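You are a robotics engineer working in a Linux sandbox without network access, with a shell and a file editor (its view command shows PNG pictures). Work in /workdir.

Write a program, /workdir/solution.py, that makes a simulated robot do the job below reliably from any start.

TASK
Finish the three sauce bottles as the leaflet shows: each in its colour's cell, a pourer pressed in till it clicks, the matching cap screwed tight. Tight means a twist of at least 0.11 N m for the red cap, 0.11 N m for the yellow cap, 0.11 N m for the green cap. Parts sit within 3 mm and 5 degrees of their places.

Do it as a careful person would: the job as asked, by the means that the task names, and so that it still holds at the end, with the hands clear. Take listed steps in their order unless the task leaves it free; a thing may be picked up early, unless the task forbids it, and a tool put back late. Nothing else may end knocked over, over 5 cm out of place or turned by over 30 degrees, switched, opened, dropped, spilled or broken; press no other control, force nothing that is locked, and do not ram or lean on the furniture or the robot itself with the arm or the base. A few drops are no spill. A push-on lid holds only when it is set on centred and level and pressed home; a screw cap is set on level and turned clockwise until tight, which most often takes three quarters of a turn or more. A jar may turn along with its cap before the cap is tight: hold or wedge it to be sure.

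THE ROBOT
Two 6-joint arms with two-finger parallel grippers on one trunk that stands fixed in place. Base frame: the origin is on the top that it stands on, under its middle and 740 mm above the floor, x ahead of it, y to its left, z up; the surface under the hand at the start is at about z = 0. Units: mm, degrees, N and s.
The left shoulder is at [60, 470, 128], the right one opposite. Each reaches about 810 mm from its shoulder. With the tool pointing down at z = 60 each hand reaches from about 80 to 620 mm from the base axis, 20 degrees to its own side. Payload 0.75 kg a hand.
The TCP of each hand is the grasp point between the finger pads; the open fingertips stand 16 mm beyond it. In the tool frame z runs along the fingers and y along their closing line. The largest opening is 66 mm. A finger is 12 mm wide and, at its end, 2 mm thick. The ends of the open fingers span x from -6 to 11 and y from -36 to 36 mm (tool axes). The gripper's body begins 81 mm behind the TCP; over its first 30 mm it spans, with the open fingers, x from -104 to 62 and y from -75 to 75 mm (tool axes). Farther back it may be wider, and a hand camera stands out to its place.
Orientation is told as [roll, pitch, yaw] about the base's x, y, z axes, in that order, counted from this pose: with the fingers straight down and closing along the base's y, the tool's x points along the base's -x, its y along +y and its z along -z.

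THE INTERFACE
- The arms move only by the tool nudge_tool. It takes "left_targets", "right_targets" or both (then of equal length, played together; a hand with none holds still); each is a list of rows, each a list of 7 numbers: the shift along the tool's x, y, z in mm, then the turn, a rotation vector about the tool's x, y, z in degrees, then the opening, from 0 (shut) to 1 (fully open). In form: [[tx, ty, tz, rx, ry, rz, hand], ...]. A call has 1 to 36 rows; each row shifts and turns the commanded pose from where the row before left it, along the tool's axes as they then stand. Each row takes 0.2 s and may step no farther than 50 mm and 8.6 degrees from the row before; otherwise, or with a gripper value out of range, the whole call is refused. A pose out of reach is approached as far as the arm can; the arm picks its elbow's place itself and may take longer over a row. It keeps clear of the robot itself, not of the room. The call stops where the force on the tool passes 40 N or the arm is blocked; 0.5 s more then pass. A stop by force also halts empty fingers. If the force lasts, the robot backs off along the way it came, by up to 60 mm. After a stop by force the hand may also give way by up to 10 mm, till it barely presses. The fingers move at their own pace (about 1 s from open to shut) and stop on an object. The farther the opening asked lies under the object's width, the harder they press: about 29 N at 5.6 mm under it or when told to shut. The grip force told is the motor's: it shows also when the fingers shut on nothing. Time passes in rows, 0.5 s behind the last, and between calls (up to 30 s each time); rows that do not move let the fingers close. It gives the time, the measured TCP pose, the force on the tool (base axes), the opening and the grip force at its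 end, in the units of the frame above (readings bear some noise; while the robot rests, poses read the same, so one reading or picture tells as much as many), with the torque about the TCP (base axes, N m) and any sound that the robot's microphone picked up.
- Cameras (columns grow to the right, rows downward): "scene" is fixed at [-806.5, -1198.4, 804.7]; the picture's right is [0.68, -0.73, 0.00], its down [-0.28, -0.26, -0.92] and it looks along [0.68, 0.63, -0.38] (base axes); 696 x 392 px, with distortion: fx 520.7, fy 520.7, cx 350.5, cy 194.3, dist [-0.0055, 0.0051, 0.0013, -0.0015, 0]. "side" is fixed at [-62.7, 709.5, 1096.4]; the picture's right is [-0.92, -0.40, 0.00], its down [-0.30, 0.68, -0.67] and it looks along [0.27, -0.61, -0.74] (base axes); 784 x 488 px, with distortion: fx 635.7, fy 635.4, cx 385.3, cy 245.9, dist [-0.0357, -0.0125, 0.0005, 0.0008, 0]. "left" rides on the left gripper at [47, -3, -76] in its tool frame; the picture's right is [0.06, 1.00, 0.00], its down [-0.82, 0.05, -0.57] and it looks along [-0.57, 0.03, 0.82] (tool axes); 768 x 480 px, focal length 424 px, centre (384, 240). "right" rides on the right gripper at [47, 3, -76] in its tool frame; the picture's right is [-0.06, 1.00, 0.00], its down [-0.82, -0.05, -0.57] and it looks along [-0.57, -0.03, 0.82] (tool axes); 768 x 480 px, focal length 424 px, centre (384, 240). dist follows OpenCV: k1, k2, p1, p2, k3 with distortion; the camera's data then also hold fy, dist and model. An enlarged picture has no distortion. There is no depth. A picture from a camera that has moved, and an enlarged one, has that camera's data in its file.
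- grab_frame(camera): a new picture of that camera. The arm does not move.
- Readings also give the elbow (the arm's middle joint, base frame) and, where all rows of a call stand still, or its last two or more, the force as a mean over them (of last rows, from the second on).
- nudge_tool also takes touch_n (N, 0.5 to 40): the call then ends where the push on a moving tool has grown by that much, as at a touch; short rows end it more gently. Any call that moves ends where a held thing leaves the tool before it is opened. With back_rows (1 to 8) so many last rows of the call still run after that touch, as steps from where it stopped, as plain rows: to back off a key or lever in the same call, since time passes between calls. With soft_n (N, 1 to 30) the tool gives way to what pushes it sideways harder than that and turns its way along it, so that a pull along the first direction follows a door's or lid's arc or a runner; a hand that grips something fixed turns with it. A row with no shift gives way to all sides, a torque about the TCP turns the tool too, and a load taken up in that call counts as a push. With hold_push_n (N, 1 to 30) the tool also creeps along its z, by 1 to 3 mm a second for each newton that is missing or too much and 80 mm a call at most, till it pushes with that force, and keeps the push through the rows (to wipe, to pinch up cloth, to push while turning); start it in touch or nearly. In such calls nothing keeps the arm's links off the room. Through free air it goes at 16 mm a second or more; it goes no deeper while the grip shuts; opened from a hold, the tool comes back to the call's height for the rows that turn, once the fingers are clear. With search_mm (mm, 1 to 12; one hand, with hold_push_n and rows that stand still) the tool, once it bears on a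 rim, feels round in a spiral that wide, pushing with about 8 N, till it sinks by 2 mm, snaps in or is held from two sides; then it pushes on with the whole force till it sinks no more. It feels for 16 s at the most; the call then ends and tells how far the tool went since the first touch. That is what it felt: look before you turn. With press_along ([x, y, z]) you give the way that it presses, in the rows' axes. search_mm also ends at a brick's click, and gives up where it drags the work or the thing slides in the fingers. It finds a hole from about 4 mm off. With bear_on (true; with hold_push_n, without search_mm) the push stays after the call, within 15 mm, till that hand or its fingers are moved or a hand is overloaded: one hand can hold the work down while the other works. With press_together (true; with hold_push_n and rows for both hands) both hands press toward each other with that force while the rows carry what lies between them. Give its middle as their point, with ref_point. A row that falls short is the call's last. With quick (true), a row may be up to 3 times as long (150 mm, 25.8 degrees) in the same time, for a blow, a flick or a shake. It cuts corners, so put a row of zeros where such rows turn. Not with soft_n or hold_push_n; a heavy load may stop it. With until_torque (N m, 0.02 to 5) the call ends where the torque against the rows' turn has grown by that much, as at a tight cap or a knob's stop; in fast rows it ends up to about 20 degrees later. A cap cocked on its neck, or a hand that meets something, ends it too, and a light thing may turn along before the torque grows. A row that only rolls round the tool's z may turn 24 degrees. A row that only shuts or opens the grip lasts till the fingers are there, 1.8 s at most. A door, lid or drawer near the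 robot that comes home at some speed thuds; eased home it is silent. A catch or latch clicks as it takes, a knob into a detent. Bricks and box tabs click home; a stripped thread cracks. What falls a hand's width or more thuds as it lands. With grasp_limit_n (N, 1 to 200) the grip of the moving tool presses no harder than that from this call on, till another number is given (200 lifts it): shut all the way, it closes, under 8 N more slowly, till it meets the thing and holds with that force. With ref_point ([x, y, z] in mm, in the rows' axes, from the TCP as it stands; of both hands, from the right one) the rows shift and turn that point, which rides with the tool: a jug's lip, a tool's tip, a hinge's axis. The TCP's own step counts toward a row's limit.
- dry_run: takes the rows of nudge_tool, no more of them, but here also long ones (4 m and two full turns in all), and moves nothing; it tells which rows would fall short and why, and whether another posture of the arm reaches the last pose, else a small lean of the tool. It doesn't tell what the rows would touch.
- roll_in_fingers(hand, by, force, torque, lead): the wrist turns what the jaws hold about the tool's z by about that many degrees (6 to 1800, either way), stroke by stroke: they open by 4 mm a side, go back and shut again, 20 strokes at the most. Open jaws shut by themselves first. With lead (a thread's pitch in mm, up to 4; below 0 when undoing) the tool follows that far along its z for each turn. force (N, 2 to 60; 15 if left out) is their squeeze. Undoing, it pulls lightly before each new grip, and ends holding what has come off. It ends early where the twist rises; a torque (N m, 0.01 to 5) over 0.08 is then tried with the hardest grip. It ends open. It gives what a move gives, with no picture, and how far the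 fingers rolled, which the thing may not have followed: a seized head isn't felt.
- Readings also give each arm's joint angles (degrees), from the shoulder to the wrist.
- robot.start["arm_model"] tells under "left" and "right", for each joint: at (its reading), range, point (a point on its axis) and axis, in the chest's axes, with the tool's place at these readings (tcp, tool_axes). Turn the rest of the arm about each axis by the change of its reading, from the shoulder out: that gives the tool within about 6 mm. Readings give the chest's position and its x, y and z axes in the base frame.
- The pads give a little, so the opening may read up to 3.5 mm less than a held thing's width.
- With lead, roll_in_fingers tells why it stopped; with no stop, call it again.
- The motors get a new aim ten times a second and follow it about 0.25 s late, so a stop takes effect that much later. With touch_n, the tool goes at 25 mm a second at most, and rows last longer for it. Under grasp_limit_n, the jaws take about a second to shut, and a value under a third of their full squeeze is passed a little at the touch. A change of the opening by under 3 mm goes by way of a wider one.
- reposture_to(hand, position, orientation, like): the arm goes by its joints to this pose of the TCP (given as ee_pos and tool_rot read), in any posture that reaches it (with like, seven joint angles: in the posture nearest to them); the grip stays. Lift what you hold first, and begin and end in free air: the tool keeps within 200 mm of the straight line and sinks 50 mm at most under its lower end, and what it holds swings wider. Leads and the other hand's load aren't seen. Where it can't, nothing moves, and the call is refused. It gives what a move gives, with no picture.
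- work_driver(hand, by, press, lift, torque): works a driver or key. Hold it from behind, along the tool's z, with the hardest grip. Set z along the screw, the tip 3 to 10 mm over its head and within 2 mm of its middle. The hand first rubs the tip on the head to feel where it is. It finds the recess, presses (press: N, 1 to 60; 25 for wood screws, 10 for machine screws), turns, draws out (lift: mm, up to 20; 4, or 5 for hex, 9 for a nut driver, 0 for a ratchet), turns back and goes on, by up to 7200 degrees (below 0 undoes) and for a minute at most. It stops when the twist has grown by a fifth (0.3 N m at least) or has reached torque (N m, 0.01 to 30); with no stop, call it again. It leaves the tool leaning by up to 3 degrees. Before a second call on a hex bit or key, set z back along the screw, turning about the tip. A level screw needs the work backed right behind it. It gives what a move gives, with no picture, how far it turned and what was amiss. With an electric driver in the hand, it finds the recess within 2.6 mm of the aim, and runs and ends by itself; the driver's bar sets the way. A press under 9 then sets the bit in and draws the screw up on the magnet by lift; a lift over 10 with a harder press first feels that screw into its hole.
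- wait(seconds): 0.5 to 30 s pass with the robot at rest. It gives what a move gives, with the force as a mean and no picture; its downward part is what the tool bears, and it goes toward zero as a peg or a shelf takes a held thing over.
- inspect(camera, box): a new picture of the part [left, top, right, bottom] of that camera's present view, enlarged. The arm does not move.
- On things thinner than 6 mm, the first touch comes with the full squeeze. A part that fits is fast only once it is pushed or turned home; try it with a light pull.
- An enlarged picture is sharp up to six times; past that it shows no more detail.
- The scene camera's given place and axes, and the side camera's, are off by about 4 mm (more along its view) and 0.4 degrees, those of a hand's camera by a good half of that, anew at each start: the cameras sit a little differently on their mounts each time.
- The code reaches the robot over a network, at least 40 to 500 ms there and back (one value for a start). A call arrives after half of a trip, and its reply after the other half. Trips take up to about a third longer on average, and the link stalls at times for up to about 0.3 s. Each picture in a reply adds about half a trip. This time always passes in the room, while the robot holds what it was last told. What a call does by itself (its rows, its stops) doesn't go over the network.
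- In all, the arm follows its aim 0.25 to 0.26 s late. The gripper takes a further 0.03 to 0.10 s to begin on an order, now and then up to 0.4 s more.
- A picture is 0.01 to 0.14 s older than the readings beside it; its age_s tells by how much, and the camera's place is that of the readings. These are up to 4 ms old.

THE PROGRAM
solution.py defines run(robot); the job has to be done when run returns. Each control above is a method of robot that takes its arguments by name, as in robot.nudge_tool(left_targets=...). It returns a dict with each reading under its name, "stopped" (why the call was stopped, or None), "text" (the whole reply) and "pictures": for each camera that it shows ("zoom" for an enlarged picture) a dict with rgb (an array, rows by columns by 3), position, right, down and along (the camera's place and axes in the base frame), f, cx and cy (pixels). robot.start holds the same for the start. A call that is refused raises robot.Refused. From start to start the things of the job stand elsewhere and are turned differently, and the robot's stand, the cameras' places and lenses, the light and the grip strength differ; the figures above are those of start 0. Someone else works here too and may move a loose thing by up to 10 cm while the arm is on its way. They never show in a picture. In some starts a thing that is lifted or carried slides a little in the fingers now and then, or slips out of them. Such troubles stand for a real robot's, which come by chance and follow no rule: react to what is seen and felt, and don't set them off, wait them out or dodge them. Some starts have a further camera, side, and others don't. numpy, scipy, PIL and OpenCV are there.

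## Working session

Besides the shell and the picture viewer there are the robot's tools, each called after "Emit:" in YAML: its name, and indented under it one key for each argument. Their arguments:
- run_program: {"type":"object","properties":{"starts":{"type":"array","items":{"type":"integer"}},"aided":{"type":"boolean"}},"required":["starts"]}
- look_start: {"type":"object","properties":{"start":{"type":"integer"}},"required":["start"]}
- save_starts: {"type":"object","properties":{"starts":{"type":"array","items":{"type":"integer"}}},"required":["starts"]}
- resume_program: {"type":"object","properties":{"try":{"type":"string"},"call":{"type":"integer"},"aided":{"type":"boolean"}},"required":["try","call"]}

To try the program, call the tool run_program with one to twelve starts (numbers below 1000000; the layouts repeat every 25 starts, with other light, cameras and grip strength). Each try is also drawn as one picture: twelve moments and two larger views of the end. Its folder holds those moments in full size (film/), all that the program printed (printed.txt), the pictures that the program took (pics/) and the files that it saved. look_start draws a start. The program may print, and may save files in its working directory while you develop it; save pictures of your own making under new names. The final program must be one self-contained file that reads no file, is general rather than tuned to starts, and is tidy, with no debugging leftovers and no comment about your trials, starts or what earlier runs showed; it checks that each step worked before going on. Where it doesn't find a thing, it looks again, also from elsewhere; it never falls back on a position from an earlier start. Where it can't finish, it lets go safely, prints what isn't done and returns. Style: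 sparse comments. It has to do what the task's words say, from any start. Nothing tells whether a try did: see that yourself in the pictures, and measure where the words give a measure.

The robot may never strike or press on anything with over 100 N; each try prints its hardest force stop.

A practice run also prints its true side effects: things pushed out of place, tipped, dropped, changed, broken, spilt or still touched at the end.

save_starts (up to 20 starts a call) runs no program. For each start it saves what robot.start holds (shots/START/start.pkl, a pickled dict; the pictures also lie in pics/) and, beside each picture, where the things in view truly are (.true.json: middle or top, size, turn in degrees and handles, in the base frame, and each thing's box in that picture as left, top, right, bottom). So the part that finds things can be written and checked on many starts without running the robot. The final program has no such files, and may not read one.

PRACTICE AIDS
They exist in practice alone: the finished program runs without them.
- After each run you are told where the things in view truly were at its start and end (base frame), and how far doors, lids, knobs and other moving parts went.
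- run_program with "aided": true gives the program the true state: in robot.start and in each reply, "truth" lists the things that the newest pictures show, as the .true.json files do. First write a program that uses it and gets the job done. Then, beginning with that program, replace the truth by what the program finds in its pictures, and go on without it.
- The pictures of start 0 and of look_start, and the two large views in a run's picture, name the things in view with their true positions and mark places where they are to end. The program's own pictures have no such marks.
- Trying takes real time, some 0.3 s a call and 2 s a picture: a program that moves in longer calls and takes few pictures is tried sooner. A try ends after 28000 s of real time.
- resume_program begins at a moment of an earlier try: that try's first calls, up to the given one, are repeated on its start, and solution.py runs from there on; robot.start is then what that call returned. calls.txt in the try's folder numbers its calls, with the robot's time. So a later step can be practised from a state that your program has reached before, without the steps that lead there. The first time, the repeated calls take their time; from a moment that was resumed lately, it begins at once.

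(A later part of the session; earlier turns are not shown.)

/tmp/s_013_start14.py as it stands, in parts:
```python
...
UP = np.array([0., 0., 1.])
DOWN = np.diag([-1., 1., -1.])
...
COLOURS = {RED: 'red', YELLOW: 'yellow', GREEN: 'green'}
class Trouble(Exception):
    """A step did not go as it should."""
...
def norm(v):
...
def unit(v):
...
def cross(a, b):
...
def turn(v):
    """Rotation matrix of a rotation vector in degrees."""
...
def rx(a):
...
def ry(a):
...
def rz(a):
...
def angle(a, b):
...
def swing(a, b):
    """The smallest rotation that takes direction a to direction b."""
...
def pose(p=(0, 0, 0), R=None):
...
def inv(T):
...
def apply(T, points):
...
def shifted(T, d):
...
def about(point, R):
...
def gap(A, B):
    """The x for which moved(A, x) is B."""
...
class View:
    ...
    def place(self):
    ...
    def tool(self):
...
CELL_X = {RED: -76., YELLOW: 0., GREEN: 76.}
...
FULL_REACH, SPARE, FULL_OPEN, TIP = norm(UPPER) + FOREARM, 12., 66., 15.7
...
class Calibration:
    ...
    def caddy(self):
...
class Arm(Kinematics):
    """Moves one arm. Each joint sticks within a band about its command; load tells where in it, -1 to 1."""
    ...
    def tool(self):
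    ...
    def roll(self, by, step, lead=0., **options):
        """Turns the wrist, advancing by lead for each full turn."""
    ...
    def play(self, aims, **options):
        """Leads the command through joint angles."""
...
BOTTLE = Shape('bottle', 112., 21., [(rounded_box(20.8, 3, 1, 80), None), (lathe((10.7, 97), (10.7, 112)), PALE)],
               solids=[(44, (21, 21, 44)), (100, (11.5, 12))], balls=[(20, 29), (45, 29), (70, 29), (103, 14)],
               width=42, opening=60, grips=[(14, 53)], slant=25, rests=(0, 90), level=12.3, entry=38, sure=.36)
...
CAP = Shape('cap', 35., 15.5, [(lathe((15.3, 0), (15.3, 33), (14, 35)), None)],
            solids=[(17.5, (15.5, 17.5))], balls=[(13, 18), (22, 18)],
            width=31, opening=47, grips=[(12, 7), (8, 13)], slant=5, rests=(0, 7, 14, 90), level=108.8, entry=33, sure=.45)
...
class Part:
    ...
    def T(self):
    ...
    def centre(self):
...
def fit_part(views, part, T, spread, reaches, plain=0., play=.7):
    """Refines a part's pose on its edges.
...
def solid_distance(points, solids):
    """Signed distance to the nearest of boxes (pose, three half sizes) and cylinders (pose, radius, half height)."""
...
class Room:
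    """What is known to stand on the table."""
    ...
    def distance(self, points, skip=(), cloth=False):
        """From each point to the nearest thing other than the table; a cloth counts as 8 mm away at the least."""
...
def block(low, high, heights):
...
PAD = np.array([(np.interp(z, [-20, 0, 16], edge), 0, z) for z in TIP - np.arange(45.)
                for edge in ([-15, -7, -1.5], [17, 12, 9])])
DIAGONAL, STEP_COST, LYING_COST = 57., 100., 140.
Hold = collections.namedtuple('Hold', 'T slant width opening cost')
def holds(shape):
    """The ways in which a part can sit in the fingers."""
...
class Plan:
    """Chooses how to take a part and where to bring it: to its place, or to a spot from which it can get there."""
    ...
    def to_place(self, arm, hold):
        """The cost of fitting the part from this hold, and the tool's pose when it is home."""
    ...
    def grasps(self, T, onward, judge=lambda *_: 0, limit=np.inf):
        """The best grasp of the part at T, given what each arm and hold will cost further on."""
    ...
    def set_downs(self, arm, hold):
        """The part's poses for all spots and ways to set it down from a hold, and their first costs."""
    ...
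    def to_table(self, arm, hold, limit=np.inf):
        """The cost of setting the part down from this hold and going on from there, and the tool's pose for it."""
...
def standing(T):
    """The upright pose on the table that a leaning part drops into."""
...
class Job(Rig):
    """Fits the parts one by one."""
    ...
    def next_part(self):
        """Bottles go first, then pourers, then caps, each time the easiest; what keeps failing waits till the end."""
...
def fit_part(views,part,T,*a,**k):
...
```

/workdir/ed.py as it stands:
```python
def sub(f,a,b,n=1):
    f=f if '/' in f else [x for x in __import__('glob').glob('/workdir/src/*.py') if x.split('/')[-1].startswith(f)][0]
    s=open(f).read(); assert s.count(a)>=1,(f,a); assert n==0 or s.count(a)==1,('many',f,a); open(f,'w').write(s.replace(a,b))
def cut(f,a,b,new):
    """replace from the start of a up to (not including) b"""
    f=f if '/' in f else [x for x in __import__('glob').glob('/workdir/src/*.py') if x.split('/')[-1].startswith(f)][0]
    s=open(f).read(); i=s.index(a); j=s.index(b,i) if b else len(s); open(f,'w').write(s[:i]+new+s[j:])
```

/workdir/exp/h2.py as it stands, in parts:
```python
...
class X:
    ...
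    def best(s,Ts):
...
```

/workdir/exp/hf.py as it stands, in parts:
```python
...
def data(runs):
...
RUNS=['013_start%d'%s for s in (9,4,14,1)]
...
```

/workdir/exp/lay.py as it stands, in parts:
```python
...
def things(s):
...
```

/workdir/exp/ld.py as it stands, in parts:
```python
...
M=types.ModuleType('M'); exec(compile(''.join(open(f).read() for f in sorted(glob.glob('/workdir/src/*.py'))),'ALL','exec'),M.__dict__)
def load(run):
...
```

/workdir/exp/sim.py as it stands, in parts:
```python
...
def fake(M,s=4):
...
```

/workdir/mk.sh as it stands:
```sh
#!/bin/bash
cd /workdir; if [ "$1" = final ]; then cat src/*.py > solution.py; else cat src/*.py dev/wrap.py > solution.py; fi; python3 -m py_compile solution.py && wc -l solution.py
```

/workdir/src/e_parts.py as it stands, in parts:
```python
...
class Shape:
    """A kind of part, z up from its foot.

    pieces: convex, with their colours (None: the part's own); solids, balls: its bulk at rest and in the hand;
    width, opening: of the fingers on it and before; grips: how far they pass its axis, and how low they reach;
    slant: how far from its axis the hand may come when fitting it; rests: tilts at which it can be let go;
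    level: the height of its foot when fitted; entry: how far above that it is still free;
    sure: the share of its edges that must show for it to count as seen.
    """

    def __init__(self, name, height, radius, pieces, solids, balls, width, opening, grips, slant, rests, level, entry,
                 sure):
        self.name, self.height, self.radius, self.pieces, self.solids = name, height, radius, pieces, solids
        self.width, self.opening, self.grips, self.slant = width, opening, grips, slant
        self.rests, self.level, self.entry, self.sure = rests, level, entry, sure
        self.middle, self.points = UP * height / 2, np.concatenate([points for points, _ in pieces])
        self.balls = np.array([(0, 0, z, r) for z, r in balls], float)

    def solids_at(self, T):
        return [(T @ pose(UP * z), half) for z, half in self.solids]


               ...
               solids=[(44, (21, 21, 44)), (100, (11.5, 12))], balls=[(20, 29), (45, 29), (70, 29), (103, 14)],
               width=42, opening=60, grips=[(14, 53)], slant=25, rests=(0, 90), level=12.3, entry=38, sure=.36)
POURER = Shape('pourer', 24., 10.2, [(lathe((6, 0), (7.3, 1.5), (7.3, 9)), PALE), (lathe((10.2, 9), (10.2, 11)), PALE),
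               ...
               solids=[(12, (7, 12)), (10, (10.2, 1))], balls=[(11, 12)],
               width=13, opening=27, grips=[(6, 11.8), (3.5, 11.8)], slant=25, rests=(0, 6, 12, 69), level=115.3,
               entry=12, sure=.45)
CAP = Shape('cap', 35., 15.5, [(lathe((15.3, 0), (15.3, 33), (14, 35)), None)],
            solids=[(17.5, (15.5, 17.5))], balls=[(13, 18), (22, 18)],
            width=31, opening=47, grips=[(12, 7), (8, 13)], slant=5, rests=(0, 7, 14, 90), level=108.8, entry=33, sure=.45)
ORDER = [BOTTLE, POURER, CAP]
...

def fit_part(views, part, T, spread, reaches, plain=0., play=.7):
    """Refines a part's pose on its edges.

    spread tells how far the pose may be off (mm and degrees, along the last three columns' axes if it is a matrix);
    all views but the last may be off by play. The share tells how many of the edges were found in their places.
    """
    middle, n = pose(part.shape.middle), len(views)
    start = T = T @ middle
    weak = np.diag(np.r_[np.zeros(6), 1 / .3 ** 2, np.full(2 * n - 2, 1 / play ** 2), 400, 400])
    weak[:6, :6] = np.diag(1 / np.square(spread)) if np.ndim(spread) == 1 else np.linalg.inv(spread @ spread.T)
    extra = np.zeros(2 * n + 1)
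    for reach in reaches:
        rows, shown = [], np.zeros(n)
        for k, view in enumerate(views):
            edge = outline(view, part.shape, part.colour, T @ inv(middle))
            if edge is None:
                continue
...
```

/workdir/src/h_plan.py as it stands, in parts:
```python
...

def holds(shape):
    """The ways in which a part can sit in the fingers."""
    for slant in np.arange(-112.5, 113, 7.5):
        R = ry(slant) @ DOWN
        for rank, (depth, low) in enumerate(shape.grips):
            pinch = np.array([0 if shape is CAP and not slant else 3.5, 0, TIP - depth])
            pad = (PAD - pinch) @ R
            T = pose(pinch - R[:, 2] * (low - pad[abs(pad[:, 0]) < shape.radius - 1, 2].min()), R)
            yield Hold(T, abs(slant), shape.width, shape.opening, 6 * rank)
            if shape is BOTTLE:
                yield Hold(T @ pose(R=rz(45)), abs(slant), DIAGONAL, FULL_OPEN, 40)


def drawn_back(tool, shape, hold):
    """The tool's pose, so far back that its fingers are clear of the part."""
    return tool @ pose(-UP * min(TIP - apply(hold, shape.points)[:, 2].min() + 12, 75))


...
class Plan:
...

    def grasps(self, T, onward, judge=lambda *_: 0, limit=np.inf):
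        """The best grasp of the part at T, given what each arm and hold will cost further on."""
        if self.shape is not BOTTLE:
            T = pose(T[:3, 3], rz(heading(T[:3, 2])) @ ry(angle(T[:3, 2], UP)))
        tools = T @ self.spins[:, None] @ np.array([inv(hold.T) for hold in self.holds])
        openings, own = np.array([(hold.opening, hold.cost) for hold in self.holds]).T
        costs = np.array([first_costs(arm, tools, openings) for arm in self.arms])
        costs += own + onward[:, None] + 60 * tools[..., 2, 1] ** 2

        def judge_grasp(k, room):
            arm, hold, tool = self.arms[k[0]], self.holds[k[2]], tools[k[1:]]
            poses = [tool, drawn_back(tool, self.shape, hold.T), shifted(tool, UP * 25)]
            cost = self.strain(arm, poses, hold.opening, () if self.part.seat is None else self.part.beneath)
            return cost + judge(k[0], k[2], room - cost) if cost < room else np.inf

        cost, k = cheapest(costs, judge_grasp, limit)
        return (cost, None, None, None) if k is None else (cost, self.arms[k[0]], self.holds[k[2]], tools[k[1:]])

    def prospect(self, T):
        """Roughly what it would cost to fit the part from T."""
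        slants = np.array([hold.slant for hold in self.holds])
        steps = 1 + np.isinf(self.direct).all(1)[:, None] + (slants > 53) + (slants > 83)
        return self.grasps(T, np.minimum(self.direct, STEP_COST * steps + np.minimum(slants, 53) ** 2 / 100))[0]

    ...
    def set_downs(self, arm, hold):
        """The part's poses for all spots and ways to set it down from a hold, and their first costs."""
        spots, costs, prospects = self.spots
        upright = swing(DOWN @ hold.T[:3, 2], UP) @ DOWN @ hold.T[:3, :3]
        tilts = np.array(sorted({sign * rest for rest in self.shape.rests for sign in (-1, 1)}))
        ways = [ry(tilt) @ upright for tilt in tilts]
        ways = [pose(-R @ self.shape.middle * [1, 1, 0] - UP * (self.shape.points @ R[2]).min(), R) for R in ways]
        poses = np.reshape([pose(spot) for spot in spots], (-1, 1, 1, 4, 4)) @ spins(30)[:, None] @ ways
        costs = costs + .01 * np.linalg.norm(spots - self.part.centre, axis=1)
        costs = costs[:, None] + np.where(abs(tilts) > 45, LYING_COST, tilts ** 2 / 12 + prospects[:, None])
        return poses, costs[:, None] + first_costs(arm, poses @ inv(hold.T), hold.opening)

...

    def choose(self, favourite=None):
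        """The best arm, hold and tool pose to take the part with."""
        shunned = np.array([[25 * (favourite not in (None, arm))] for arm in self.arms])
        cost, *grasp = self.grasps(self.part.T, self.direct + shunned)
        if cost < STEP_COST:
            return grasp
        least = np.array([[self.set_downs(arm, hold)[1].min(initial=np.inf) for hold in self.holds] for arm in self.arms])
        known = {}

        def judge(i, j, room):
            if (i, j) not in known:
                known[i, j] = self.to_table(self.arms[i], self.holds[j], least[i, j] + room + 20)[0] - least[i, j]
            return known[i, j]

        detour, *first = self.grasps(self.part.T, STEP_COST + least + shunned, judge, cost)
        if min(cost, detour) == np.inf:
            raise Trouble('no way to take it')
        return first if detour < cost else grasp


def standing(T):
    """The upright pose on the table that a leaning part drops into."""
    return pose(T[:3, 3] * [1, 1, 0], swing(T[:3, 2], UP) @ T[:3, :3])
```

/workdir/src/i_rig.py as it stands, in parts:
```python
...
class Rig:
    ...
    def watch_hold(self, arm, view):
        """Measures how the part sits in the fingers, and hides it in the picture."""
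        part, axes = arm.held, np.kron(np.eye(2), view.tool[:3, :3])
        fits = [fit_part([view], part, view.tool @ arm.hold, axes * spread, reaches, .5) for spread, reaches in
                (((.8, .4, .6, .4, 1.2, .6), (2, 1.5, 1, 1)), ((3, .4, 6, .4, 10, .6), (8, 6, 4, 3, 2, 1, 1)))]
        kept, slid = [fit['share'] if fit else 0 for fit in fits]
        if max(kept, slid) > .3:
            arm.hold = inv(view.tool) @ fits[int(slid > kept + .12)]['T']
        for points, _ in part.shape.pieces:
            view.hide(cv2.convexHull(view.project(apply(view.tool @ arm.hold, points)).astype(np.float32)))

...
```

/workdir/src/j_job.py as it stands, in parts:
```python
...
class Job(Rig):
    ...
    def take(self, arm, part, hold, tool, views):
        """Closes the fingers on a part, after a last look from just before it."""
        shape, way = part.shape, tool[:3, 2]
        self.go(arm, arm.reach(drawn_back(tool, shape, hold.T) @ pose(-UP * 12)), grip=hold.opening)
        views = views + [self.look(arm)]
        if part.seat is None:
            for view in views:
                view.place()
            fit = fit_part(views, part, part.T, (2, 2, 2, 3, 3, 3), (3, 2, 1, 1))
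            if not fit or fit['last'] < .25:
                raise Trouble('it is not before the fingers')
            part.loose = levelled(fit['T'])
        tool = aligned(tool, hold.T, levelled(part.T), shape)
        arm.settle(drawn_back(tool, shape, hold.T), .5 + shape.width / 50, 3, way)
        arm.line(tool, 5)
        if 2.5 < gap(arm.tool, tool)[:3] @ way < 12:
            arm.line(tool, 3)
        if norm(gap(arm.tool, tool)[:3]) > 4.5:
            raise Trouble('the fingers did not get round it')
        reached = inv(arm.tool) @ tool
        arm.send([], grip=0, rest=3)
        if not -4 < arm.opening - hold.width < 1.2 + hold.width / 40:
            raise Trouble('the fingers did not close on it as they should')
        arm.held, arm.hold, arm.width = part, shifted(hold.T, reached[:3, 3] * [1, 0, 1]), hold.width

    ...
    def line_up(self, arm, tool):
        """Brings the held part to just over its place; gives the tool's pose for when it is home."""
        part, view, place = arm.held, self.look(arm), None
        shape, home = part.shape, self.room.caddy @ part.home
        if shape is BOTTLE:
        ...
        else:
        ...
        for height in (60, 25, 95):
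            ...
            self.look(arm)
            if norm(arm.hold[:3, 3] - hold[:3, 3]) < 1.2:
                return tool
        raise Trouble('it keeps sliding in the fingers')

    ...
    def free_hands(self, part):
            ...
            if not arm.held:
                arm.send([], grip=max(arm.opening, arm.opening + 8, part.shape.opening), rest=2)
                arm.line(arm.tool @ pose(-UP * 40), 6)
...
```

```bash
cd /workdir; python3 - <<'E'
from ed import *
sub('e','def fit_part(views, part, T, spread, reaches, plain=0., play=.7):','def fit_part(views, part, T, spread, reaches, plain=0., play=.7, swell=.3):')
sub('e','1 / .3 ** 2, np.full','1 / swell ** 2, np.full')
sub('e','all views but the last may be off by play. The share tells how many of the edges were found in their places.','all views but the last may be off by play, and all edges by swell (pixels).\n    The share tells how many of the edges were found in their places.')
E
cat > exp/hf4.py <<'E'
from hf import *
eps=[]
for run in RUNS:
    last=None
    for x in data([run]):
        d=x[1]
        if last is None or not np.allclose(last,d['hold']): eps.append([])
        last=d['after']; eps[-1].append(x)
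def track(v,part,hold,small,wide,margin,swell,starts):
    R=v.tool[:3,:3]; down=M.unit((R.T@-M.UP)*[1,0,1]); G=R@np.c_[M.cross([0,1,0],down),[0,1,0],down]
    axes=np.kron(np.eye(2),G); T=v.tool@hold
    fits=[M.fit_part([v],part,T,axes*small,(2,1.5,1,1),.5,swell=swell)]
    fits+=[M.fit_part([v],part,M.shifted(T,G[:,2]*s),axes*wide,r,.5,swell=swell) for s,r in starts]
    sh=[(f['share'] if f else 0)-margin*bool(k) for k,f in enumerate(fits)]; k=int(np.argmax(sh))
    return M.inv(v.tool)@fits[k]['T'] if sh[k]>.3 else hold
W=[(0,(8,6,4,3,2,1,1))]; N=[(s,(3,2,1.5,1,1)) for s in(3,6,10)]
variants={'old':((.8,.4,.6,.4,1.2,.6),(3,.4,6,.4,10,.6),.12,.3,W),
 'a':((.5,.4,1,.4,.8,.6),(.5,.4,2,.4,1.5,.6),.06,.3,N),
 'b':((.5,.4,1,.4,.8,.6),(.5,.4,2,.4,1.5,.6),.06,1.5,N),
 'c':((.25,.4,1,.4,.5,.6),(.25,.4,2,.4,1,.6),.06,1.5,N),
 'd':((.25,.4,.5,.4,.5,.6),(.25,.4,1,.4,1,.6),.06,1.5,N),
 'e':((.15,.4,.5,.4,.3,.6),(.15,.4,1,.4,.5,.6),.06,1.5,N)}
if __name__=='__main__':
  for shape in('bottle','pourer','cap'):
    for name,var in variants.items():
        res=[]
        for off in (0,4):
          e=[]
          for ep in eps:
            if ep[0][1]['shape']!=shape: continue
            hold=ep[0][1]['hold']
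            for k,(run,d,v,part) in enumerate(ep):
                if k==2: hold=M.shifted(hold,v.tool[:3,:3].T@M.UP*off)
                hold=track(v,part,hold,*var); T=v.tool@hold; c=M.apply(T,part.shape.middle)
                tr=[t for t in d['truth'] if part.shape.name in t['name'] and 'board' not in t['name']]
                t=min(tr,key=lambda t:M.norm(np.array(t['centre'])-c),default=None)
                if t and k>=2: e.append((c[2]-t['centre'][2],M.angle(T[:3,2],M.UP)-t['tilt']))
          e=np.array(e); res.append('z %.1f sd %.1f [%.1f %.1f] tilt rms %.1f max %.1f'%(e[:,0].mean(),e[:,0].std(),e[:,0].min(),e[:,0].max(),np.sqrt((e[:,1]**2).mean()),abs(e[:,1]).max()))
        print(shape,name,' || '.join(res),flush=True)
E
OMP_NUM_THREADS=1 python3 exp/hf4.py
```

```text
bottle old z 0.3 sd 0.5 [-0.7 1.1] tilt rms 0.4 max 0.9 || z 0.8 sd 1.3 [-0.7 5.0] tilt rms 0.4 max 0.9
bottle a z 0.3 sd 0.5 [-0.7 1.1] tilt rms 0.5 max 0.9 || z 0.3 sd 0.5 [-0.7 1.0] tilt rms 0.4 max 0.9
bottle b z 0.3 sd 0.5 [-0.8 1.0] tilt rms 0.5 max 0.9 || z 0.4 sd 0.9 [-1.2 4.9] tilt rms 0.5 max 0.8
bottle c z 0.3 sd 0.5 [-0.7 1.0] tilt rms 0.5 max 1.0 || z 0.3 sd 0.5 [-1.0 1.0] tilt rms 0.5 max 0.9
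bottle d z 0.3 sd 0.5 [-0.7 1.0] tilt rms 0.5 max 1.0 || z 0.2 sd 0.6 [-1.5 1.0] tilt rms 0.5 max 0.9
bottle e z 0.3 sd 0.6 [-1.7 1.0] tilt rms 0.5 max 1.1 || z 0.2 sd 0.6 [-1.2 1.0] tilt rms 0.4 max 1.0
pourer old z 1.8 sd 3.8 [-13.6 6.2] tilt rms 3.5 max 11.6 || z 3.8 sd 2.3 [-0.2 9.3] tilt rms 3.5 max 13.9
pourer a z 2.4 sd 0.8 [0.2 4.4] tilt rms 1.4 max 3.1 || z 3.4 sd 2.0 [0.1 8.8] tilt rms 1.4 max 3.7
pourer b z 1.4 sd 0.9 [-0.9 3.6] tilt rms 1.2 max 2.7 || z 3.0 sd 1.8 [-0.6 7.6] tilt rms 1.1 max 2.5
pourer c z 0.6 sd 3.4 [-10.6 3.7] tilt rms 0.8 max 2.8 || z 2.8 sd 2.1 [-0.6 7.7] tilt rms 0.8 max 3.4
pourer d z 1.2 sd 0.9 [-0.6 3.5] tilt rms 0.8 max 3.1 || z 2.4 sd 2.2 [-1.1 7.5] tilt rms 1.0 max 3.4
pourer e z 1.2 sd 1.2 [-0.6 3.7] tilt rms 0.8 max 3.7 || z 2.3 sd 2.1 [-0.8 7.7] tilt rms 0.8 max 3.6
cap old z 2.3 sd 1.1 [0.9 4.8] tilt rms 2.3 max 6.3 || z 3.7 sd 0.7 [2.5 5.0] tilt rms 3.2 max 5.9
cap a z 1.8 sd 0.5 [0.8 2.8] tilt rms 0.9 max 2.7 || z 2.3 sd 0.6 [1.3 3.7] tilt rms 1.1 max 3.3
cap b z 1.7 sd 0.5 [0.6 2.6] tilt rms 0.9 max 2.7 || z 2.5 sd 0.9 [0.5 4.2] tilt rms 0.9 max 2.4
cap c z 1.7 sd 0.6 [0.5 3.0] tilt rms 0.8 max 2.5 || z 2.1 sd 0.8 [0.6 3.6] tilt rms 0.8 max 2.4
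cap d z 1.7 sd 0.6 [0.6 2.7] tilt rms 0.8 max 2.5 || z 1.7 sd 0.9 [0.3 4.3] tilt rms 0.8 max 2.4
cap e z 1.7 sd 0.7 [0.5 3.2] tilt rms 0.7 max 2.4 || z 1.7 sd 0.7 [0.5 3.3] tilt rms 0.8 max 2.4
```

```bash
cd /workdir; cat > exp/hf5.py <<'E'
from hf import *
import time
D=[x for x in data(RUNS) if not (x[0].endswith('9') and 502<=x[1]['n']<=512) and not (x[0].endswith('14') and x[1]['n']>=485)]
def track(v,part,hold,pitches,m0,m1):
    R=v.tool[:3,:3]; down=M.unit((R.T@-M.UP)*[1,0,1]); G=R@np.c_[M.cross([0,1,0],down),[0,1,0],down]
    axes=np.kron(np.eye(2),G); best=(.3,hold)
    for s,p in itertools.product((0,3,6,10),pitches):
        k=bool(s or p)
        f=M.fit_part([v],part,v.tool@M.pose(down*s)@M.about(np.array([3,0,6.]),M.ry(p))@hold,axes*(.25,.4,.5+.5*k,.4,.5+.5*k,.6),(3,2,1.5,1,1)[1-k:],.5,swell=1.5)
        if f and f['share']-m0*k-m1*abs(p)>best[0]: best=f['share']-m0*k-m1*abs(p),M.inv(v.tool)@f['T']
    return best[1]
slides=[(0,0,0),(0,4,0),(0,4,2),(0,7,-3),(0,0,6),(0,0,-6),(0,4,10),(3,0,0)]
for shape,vs in(('bottle',[((0,),.06,0),((0,-4,4,-8,8),.06,.003)]),('pourer',[((0,),.06,0),((0,),.03,0),((0,-6,6),.05,.01)]),('cap',[((0,),.06,0),((0,),.03,0),((0,-6,6),.05,.01)])):
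    sub=[x for x in D if x[1]['shape']==shape][::3]
    for var in vs:
        out=[]; t0=time.time()
        for dx,dz,pitch in slides:
            e=[]
            for run,d,v,part in sub:
                h=d['after']; start=M.inv(M.pose([dx,0,dz])@M.about(np.array([3,0,8.]),M.ry(pitch)))@h
                g=M.gap(h,track(v,part,start,*var)); e.append(abs(g[[0,2,4]]))
            e=np.array(e); out.append('%.1f/%.1f/%.1f(%d)'%(*np.percentile(e,85,axis=0),(e[:,0]>2).sum()))
        print(shape,len(sub),var,' '.join(out),'%.2f'%((time.time()-t0)/len(sub)/len(slides)),flush=True)
E
OMP_NUM_THREADS=1 python3 exp/hf5.py
```

```text
bottle 22 ((0,), 0.06, 0) 0.1/0.1/0.1(0) 0.4/3.3/0.2(1) 0.8/2.8/0.9(1) 1.8/2.8/1.7(3) 6.4/3.6/6.0(21) 6.1/2.0/6.0(8) 9.9/5.6/10.0(22) 3.3/2.8/0.5(16) 0.10
bottle 22 ((0, -4, 4, -8, 8), 0.06, 0.003) 0.1/0.1/0.1(0) 0.6/3.3/0.3(1) 0.6/2.0/0.5(1) 1.8/2.8/1.7(3) 0.5/0.9/0.3(2) 1.1/0.8/0.9(2) 4.7/4.8/5.9(5) 3.0/2.4/0.5(13) 0.45
pourer 22 ((0,), 0.06, 0) 0.0/0.1/0.2(0) 0.9/3.0/0.4(1) 0.5/3.7/2.0(1) 1.1/3.1/3.0(0) 1.9/0.8/6.0(1) 1.8/0.8/6.0(0) 2.9/2.9/10.2(11) 3.0/6.2/0.4(21) 0.07
pourer 22 ((0,), 0.03, 0) 0.0/0.1/0.2(0) 0.5/3.0/0.5(1) 0.5/2.8/2.0(1) 1.1/3.1/3.0(0) 1.9/0.8/6.0(1) 1.8/0.8/6.0(1) 2.9/2.9/10.2(17) 3.0/6.2/0.4(21) 0.06
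pourer 22 ((0, -6, 6), 0.05, 0.01) 0.0/0.1/0.2(0) 0.9/3.0/0.5(1) 0.5/3.7/2.0(1) 1.2/2.3/3.0(0) 1.9/0.5/6.0(2) 1.5/1.1/6.0(1) 3.3/3.7/10.6(12) 3.0/6.2/0.4(21) 0.22
cap 25 ((0,), 0.06, 0) 0.0/0.0/0.1(1) 0.7/1.6/0.4(0) 0.5/1.9/2.0(0) 0.5/1.1/2.7(0) 1.6/0.4/5.7(1) 1.4/0.5/5.8(0) 1.7/2.8/9.6(4) 2.7/4.9/1.2(24) 0.05
cap 25 ((0,), 0.03, 0) 0.0/0.0/0.1(1) 0.3/0.4/0.4(0) 0.5/0.4/2.0(0) 0.5/1.1/2.7(0) 1.6/0.4/5.7(1) 1.3/0.5/5.8(0) 1.7/1.6/9.0(4) 2.7/4.9/1.2(25) 0.05
cap 25 ((0, -6, 6), 0.05, 0.01) 0.0/0.0/0.1(1) 0.7/0.9/1.4(0) 0.6/1.9/2.0(0) 0.6/1.1/2.9(0) 1.3/0.4/5.7(0) 1.3/0.6/5.8(1) 1.2/1.6/8.5(0) 2.7/4.9/1.2(23) 0.14
```

```bash
cd /workdir; cat > exp/hf3.py <<'E'
from hf import *
import sys
for run in sys.argv[1:] or RUNS:
    last=None; line=''; R=pickle.load(open(f'/workdir/runs/{run}/replies.pkl','rb'))
    cad=[t for t in R[0][2]['truth'] if 'caddy' in t['name']][0]; C=M.pose(np.array(cad['centre'])*[1,1,0],M.rz(cad['yaw'])); big=False
    for _,d,v,part in data([run]):
        G=d['caddy']@M.inv(C)
        T=v.tool@d['after']; c=M.apply(T,part.shape.middle)
        tr=[t for t in d['truth'] if part.shape.name in t['name'] and 'board' not in t['name']]
        t=min(tr,key=lambda t:M.norm(np.array(t['centre'])-c),default=None)
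        if not t: continue
        if last is None or not np.allclose(last,d['hold']):
            if big: print(line)
            line='%s %d %s:'%(run[4:],d['n'],d['shape']); h0=d['hold']; e0=None; big=False
        last=d['after']; T0=v.tool@h0; e=v.tool[:3,:3].T@(M.apply(G,t['centre'])-M.apply(T0,part.shape.middle))
        e0=e if e0 is None else e0; big|=abs(e-e0)[2]>2
        line+=' (%.1f %.1f %.1f|%.0f)'%(*e,t['tilt']-M.angle(T0[:3,2],M.UP))
    if big: print(line)
E
OMP_NUM_THREADS=1 python3 exp/hf3.py
```

```text
start9 165 bottle: (0.6 0.6 1.1|0) (-1.6 -0.4 -1.2|-0)
start9 338 pourer: (0.1 -0.4 1.5|-0) (0.1 -0.5 0.9|-0) (1.2 -0.1 4.2|-1) (1.0 0.4 4.7|0) (1.3 0.3 3.9|0)
start1 72 bottle: (-0.6 0.2 -0.9|-0) (-0.4 0.2 -0.7|-0) (0.5 -0.1 -0.9|-0) (-0.1 -0.1 3.8|1) (-0.3 -0.5 3.4|-1)
start1 287 pourer: (0.1 1.0 0.5|-0) (-0.9 -0.1 3.6|0)
start1 566 cap: (-0.2 -1.0 1.5|-0) (-0.0 -1.0 1.0|-0) (-1.5 1.0 4.1|2) (-1.1 0.1 3.8|2) (-1.7 0.4 3.4|2)
```

```bash
cd /workdir; cp -r src /tmp/src_bak2; python3 - <<'E'
from ed import *
cut('i','''        part, axes = arm.held, np.kron''','''        for points, _ in part.shape.pieces:''','''        part, tool, hold, best = arm.held, view.tool, arm.hold, .3
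        down = unit(-tool[2, :3] * [1, 0, 1])
        axes = np.kron(np.eye(2), tool[:3, :3] @ swing(UP, down))
        for slide, pitch in itertools.product((0, 3, 6, 10), (0, -4, 4, -8, 8) if part.shape is BOTTLE else [0]):
            slid = int(bool(slide or pitch))
            fit = fit_part([view], part, tool @ pose(down * slide, ry(pitch)) @ hold,
                           axes * (.25, .4, .5 + slid / 2, .4, .5 + slid / 2, .6), (3, 2, 1.5, 1, 1)[1 - slid:], .5,
                           swell=1.5)
            merit = fit['share'] - .04 * slid - .005 * abs(pitch) if fit else 0
            if merit > best:
                best, arm.hold = merit, inv(tool) @ fit['T']
''')
sub('i','apply(view.tool @ arm.hold, points)','apply(tool @ arm.hold, points)')
sub('e','level=12.3, entry=38','level=12.3, entry=42')
sub('e','entry=12, sure','entry=16, sure')
sub('j','''            if norm(arm.hold[:3, 3] - hold[:3, 3]) < 1.2:
''','''            if self.clicked or norm((tool @ arm.hold - tool @ hold)[:2, 3]) < 1:
''')
sub('j','''            arm.line(tool, 3)
''','''            arm.line(tool @ pose(-UP * 1.5), 3)
''')
sub('j','max(arm.opening, arm.opening + 8, part.shape.opening)','max(arm.opening + 8, part.shape.opening)')

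# snug holds
sub('e','''    slant: how far''','''    snug: grips for want of room; slant: how far''')
sub('e','''width, opening, grips, slant, rests, level, entry,
                 sure):''','''width, opening, grips, snug, slant, rests, level,
                 entry, sure):''')
sub('e','self.width, self.opening, self.grips, self.slant = width, opening, grips, slant','self.width, self.opening, self.grips, self.snug, self.slant = width, opening, grips, snug, slant')
sub('e','grips=[(14, 53)], slant=25, rests','grips=[(14, 53)], snug=[(-2, 45), (-2, 60), (-2, 30), (-2, 68), (-2, 14)],\n               slant=25, rests')
sub('e','(3.5, 11.8)], slant=25, rests=(0, 6, 12, 69), level=115.3,\n               entry','(3.5, 11.8)], snug=[(3, 12), (3, 15)],\n               slant=25, rests=(0, 6, 12, 69), level=115.3, entry')
sub('e','(8, 13)], slant=5,','(8, 13)], snug=[(4, 10), (4, 22), (4, 0)],\n            slant=5,')
cut('h','def holds(shape):','def drawn_back','''def holds(shape, snug=False):
    """The ways in which a part can sit in the fingers; the snug ones serve to get it out of a tight place."""
    for slant in np.arange(-112.5, 113, 7.5):
        R = ry(slant) @ DOWN
        for rank, (depth, low) in enumerate(shape.snug if snug else shape.grips):
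            pinch = np.array([0 if shape is CAP and not slant else 3.5, 0, TIP - depth])
            pad = (PAD - pinch) @ R
            T = pose(pinch - R[:, 2] * (low - pad[abs(pad[:, 0]) < shape.radius - 1, 2].min()), R)
            yield Hold(T, abs(slant), shape.width, shape.width + 7 if snug else shape.opening, 6 * rank)
            if shape is BOTTLE and not snug:
                yield Hold(T @ pose(R=rz(45)), abs(slant), DIAGONAL, FULL_OPEN, 40)
    for R in (rx(90), rx(-90)) if snug and shape is not BOTTLE else ():
        yield Hold(pose([3.5, 0, TIP - 4] - R @ shape.middle, R), 90, shape.height, shape.height + 9, 30)


''')
sub('h','''    def grasps(self, T, onward, judge''','''    def grasps(self, T, holds, onward, judge''')
sub('h','''np.array([inv(hold.T) for hold in self.holds])
        openings, own = np.array([(hold.opening, hold.cost) for hold in self.holds]).T''','''np.array([inv(hold.T) for hold in holds])
        openings, own = np.array([(hold.opening, hold.cost) for hold in holds]).T''')
sub('h','self.arms[k[0]], self.holds[k[2]], tools[k[1:]]\n','self.arms[k[0]], holds[k[2]], tools[k[1:]]\n')
sub('h','(cost, self.arms[k[0]], self.holds[k[2]], tools[k[1:]])','(cost, self.arms[k[0]], holds[k[2]], tools[k[1:]])')
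sub('h','''        return self.grasps(T, np.minimum(self.direct, STEP_COST * steps + np.minimum(slants, 53) ** 2 / 100))[0]''','''        onward = np.minimum(self.direct, STEP_COST * steps + np.minimum(slants, 53) ** 2 / 100)
        return self.grasps(T, self.holds, onward)[0]''')
sub('h','''        upright = swing(DOWN @ hold.T[:3, 2], UP) @ DOWN @ hold.T[:3, :3]
''','''        R = DOWN @ hold.T[:3, :3]
        axis = np.array([0, 1, 0]) if abs(R[1, 2]) < .7 else np.array([1, 0, 0])
''')
sub('h','ways = [ry(tilt) @ upright for tilt in tilts]','ways = [turn(axis * tilt) @ swing(R[:, 2], UP) @ R for tilt in tilts]')
cut('h','    def choose(self','def standing','''    def detour(self, holds, shunned, limit):
        """The best grasp for setting the part down elsewhere."""
        least = np.array([[self.set_downs(arm, hold)[1].min(initial=np.inf) for hold in holds] for arm in self.arms])
        known = {}

        def judge(i, j, room):
            if (i, j) not in known:
                known[i, j] = self.to_table(self.arms[i], holds[j], least[i, j] + room + 20)[0] - least[i, j]
            return known[i, j]

        return self.grasps(self.part.T, holds, STEP_COST + least + shunned, judge, limit)

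    def choose(self, favourite=None):
        """The best arm, hold and tool pose to take the part with."""
        shunned = np.array([[25 * (favourite not in (None, arm))] for arm in self.arms])
        best = self.grasps(self.part.T, self.holds, self.direct + shunned)
        if best[0] > STEP_COST:
            best = min(best, self.detour(self.holds, shunned, best[0]), key=lambda grasp: grasp[0])
        if best[0] == np.inf:
            best = self.detour(list(holds(self.shape, snug=True)), shunned, np.inf)
        if best[0] == np.inf:
            raise Trouble('no way to take it')
        return best[1:]


''')
E
cat > exp/pl.py <<'E'
"""pl.py seed mode [layouts]: offline planner. mode 0 real layouts, 1 parts strewn near the caddy"""
from ld import *
import time,sim
seed,mode=int(sys.argv[1]),int(sys.argv[2])
def build(s):
    rng=np.random.default_rng(seed*100+s)
    rob=sim.fake(M,s); arms=[M.Arm(k,None,rob.start) for k in('left','right')]
    room=M.Room(); tr=things(s)
    shape=M.block(M.TABLE_LOW,M.TABLE_HIGH,[3.]).shape[:2]
    room.seen=np.ones(shape,bool); room.cloth=np.full(shape,200.)
    for t in tr:
        n=t['name']; c=np.array(t['centre'])
        if 'caddy' in n: room.caddy=M.pose(c*[1,1,0],M.rz(t['yaw']))
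        elif 'board' in n: room.boards.append((M.pose(c*[1,1,0],M.rz(t['yaw'])),(t['size'][0]/2,t['size'][1]/2,10)))
        elif 'leaflet' in n: R=M.rz(t['yaw']+90); room.leaflet=M.pose(c*[1,1,0]-R[:,0]*96,R)
    for t in tr:
        n=t['name']; c=np.array(t['centre'])
        if mode==0 and any(w in n for w in('bottle','cap','pourer')) and 'board' not in n:
            p=[p for p in room.parts if p.loose is None and p.shape.name in n and (p.colour==M.PALE or M.COLOURS[p.colour] in n)][0]
            R=M.rz(t['yaw'])
            for k in range(50):
                if t['tilt']>10: R=M.rz(t['yaw']+180*rng.integers(2) if k<6 and t['tilt']==90 and p.shape is M.BOTTLE else rng.uniform(0,360))@M.ry(t['tilt'])@M.rz(45*(c[2]==28 and p.shape is M.BOTTLE))
                p.loose=M.pose(c-R@p.shape.middle,R)
                if room.distance(M.apply(p.loose,p.shape.points)+[0,0,10],[p]).min()>-1: break
    if mode:
        for p in room.parts:
            lie=rng.random()<.5; reach=rng.choice([25,60,200])
            while True:
                R=M.rz(rng.uniform(0,360))@M.ry(lie*(rng.choice([69,109]) if p.shape is M.POURER else 90))
                T=M.pose([rng.uniform(150,520),rng.uniform(-400,400),-(p.shape.points@R[2]).min()],R); P=M.apply(T,np.r_[p.shape.points,(p.shape.points+np.roll(p.shape.points,16,0))/2])
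                d=room.distance(P*[1,1,0]+[0,0,5],[p]).min(); dc=M.solid_distance(P,[(room.caddy@M.pose(M.UP*23),(116,44,23))]).min()
                if d>(1 if lie else 10) and dc<reach and P[:,0].min()>130: break
            p.loose=T
    return arms,room
def gapto(room,p): return room.distance(M.apply(p.T,p.shape.points),[p]).min()
if __name__=='__main__':
  for s in ([int(a) for a in sys.argv[3:]] or range(25)):
    arms,room=build(s); out=[]; t0=time.time(); job=M.Job.__new__(M.Job); job.arms,job.room=arms,room
    for p in room.parts:
        if p.loose is None: p.done=True; p.seat=M.pose([M.CELL_X[p.cell],0,p.shape.level])
    while p:=job.next_part():
        txt=''; p.rounds+=1
        for step in range(6):
            plan=M.Plan(arms,p)
            try: arm,hold,G=plan.choose()
            except M.Trouble:
                txt+='FAIL<<(%d,%d t%d gap %d)'%(*p.centre[:2],M.angle(p.T[:3,2],M.UP),gapto(room,p)); break
            txt+='%s%d/%d%s'%(arm.side[0],hold.slant,M.angle(G[:3,2],-M.UP),'S%d'%hold.cost if hold.opening not in(p.shape.opening,66) else '')
            cost,H=plan.to_place(arm,hold)
            if cost<np.inf: txt+='=%d'%cost; p.seat=p.home; p.done=True; break
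            cost,H=plan.to_table(arm,hold); T=H@hold.T; tilt=M.angle(T[:3,2],M.UP)
            p.loose=T if tilt>45 else M.standing(T); txt+='>t%d/%d '%(tilt,M.angle(H[:3,2],-M.UP))
        else: txt+='LOOP<<<<'
        if not p.done and p.rounds==3 or step>1 or 'S' in txt: out.append('%s%s:%s'%(M.COLOURS[p.cell][0],p.shape.name[0].upper(),txt))
    print(s,'%.0fs'%(time.time()-t0),sum(p.done for p in room.parts),' | '.join(out),flush=True)
E
./mk.sh; export OMP_NUM_THREADS=1; (timeout 560 python3 exp/pl.py 0 0 0 1 2 3 5 6 7 8 9 11 12 > /tmp/p1.log 2>&1 &); timeout 560 python3 exp/pl.py 0 0 13 14 15 16 18 19 21 22 23 24; sleep 15; cat /tmp/p1.log
```

```text
2044 solution.py
13 34s 6 rC:r90/0>t90/0 r52/37>t7/45 l0/0=4 | yB:FAIL<<(550,209 t90 gap 9)
14 19s 9 
15 8s 9 
16 41s 9 gP:r67/41S0>t11/55 l0/0=0
18 67s 9 
19 33s 9 yB:l97/7>t90/7 l52/37>t0/52 l0/0=5
21 11s 9 
22 26s 9 
23 12s 9 
24 178s 6 yP:FAIL<<(463,-339 t0 gap -8) | rC:FAIL<<(468,-275 t0 gap -20)
0 96s 9 gB:l90/0S24>t90/0 l45/45>t0/45 l0/0=1 | yP:r90/18>t69/21 r52/16>t11/40 l0/0=0
1 28s 9 
2 18s 9 yC:r90/0>t90/0 r45/45>t6/37 r0/0=4
3 30s 9 gP:r90/18>t69/21 r45/23>t5/39 r0/0=0
5 8s 9 
6 28s 9 rB:l90/0>t90/0 l37/52>t0/37 l0/0=0
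7 32s 9 gC:r82/7>t90/7 r52/37>t7/45 r0/0=4
8 33s 9 
9 22s 9 
11 21s 9 gB:l105/14>t89/15 l52/37>t0/52 r0/0=0
12 42s 9 yP:r82/19S0>t69/13 r45/23>t5/38 r0/0=0
```

```bash
cd /workdir; python3 - <<'E'
import sys; sys.path.insert(0,'exp')
from lay import things
for s in (13,24):
    for t in things(s):
        if any(w in t['name'] for w in('leaflet','bottle','cap','pourer','caddy')): print(s,t['name'],t['centre'],t['size'],t['yaw'],t['tilt'])
print([ (s,[(t['centre'][:2],t['yaw']) for t in things(s) if 'leaflet' in t['name']]) for s in range(25)])
E
ls shots/13/pics shots/24/pics; python3 mont.py v/a.png 2 784 shots/13/pics/000_side.png shots/24/pics/000_s*.png shots/13/pics/000_scene.png
```

```text
13 marble caddy [257.0, 18.0, 23.0] [232.0, 88.0, 46.0] -53.0 0
13 red sauce bottle [294.0, 299.0, 56.0] [42.0, 42.0, 112.0] 111.0 0
13 yellow sauce bottle [550.0, 209.0, 21.0] [42.0, 42.0, 112.0] -106.0 90
13 green sauce bottle [192.0, 271.0, 56.0] [42.0, 42.0, 112.0] 61.0 0
13 white pourer [508.0, -305.0, 12.0] [20.0, 20.0, 24.0] 139.0 0
13 red cap [419.0, -181.0, 15.0] [31.0, 31.0, 35.0] 88.0 90
13 white pourer [206.0, -283.0, 12.0] [20.0, 20.0, 24.0] -51.0 0
13 yellow cap [195.0, -198.0, 18.0] [31.0, 31.0, 35.0] 133.0 0
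13 white pourer [354.0, -164.0, 12.0] [20.0, 20.0, 24.0] -4.0 0
13 green cap [194.0, -350.0, 18.0] [31.0, 31.0, 35.0] 75.0 0
13 cap board [361.0, -290.0, 10.0] [150.0, 220.0, 20.0] -96.0 0
13 bottle board [339.0, 207.0, 5.0] [100.0, 240.0, 10.0] -89.0 0
13 pepper sauce leaflet [600.0, -62.0, 133.0] [420.0, 193.0, 265.0] -92.0 0
24 marble caddy [320.0, -74.0, 23.0] [232.0, 88.0, 46.0] 101.0 0
24 red sauce bottle [253.0, 138.0, 56.0] [42.0, 42.0, 112.0] -91.0 0
24 yellow sauce bottle [182.0, 58.0, 56.0] [42.0, 42.0, 112.0] 69.0 0
24 green sauce bottle [417.0, 58.0, 21.0] [42.0, 42.0, 112.0] -124.0 90
24 white pourer [392.0, -273.0, 22.0] [20.0, 20.0, 24.0] -151.0 0
24 red cap [468.0, -275.0, 18.0] [31.0, 31.0, 35.0] -9.0 0
24 white pourer [463.0, -339.0, 12.0] [20.0, 20.0, 24.0] 117.0 0
24 yellow cap [211.0, -45.0, 18.0] [31.0, 31.0, 35.0] -22.0 0
24 white pourer [492.0, -383.0, 12.0] [20.0, 20.0, 24.0] 133.0 0
24 green cap [194.0, -226.0, 18.0] [31.0, 31.0, 35.0] -102.0 0
24 cap board [340.0, -290.0, 10.0] [150.0, 220.0, 20.0] -90.0 0
24 bottle board [332.0, 207.0, 5.0] [100.0, 240.0, 10.0] -95.0 0
[(0, [([612.0, -36.0], -91.0)]), (1, [([587.0, 120.0], -86.0)]), (2, []), (3, [([593.0, -59.0], -89.0)]), (4, [([594.0, 84.0], -85.0)]), (5, [([597.0, -13.0], -94.0)]), (6, [([595.0, 135.0], -91.0)]), (7, [([592.0, -39.0], -89.0)]), (8, [([587.0, 96.0], -89.0)]), (9, [([600.0, 3.0], -93.0)]), (10, [([613.0, 4.0], -89.0)]), (11, [([601.0, 13.0], -91.0)]), (12, []), (13, [([600.0, -62.0], -92.0)]), (14, [([591.0, 58.0], -92.0)]), (15, [([594.0, -143.0], -91.0)]), (16, [([611.0, 59.0], -91.0)]), (17, [([584.0, -78.0], -93.0)]), (18, [([607.0, 24.0], -87.0)]), (19, [([607.0, -113.0], -90.0)]), (20, []), (21, [([590.0, 2.0], -89.0)]), (22, [([569.0, -11.0], -90.0)]), (23, [([605.0,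 2.0], -88.0)]), (24, [])]
shots/13/pics:
000_left.json
000_left.png
000_left.true.json
000_right.json
000_right.png
000_right.true.json
000_scene.json
000_scene.png
000_scene.true.json
000_side.json
000_side.png
000_side.true.json

shots/24/pics:
000_left.json
000_left.png
000_left.true.json
000_right.json
000_right.png
000_right.true.json
000_scene.json
000_scene.png
000_scene.true.json
000_side.json
000_side.png
000_side.true.json
```

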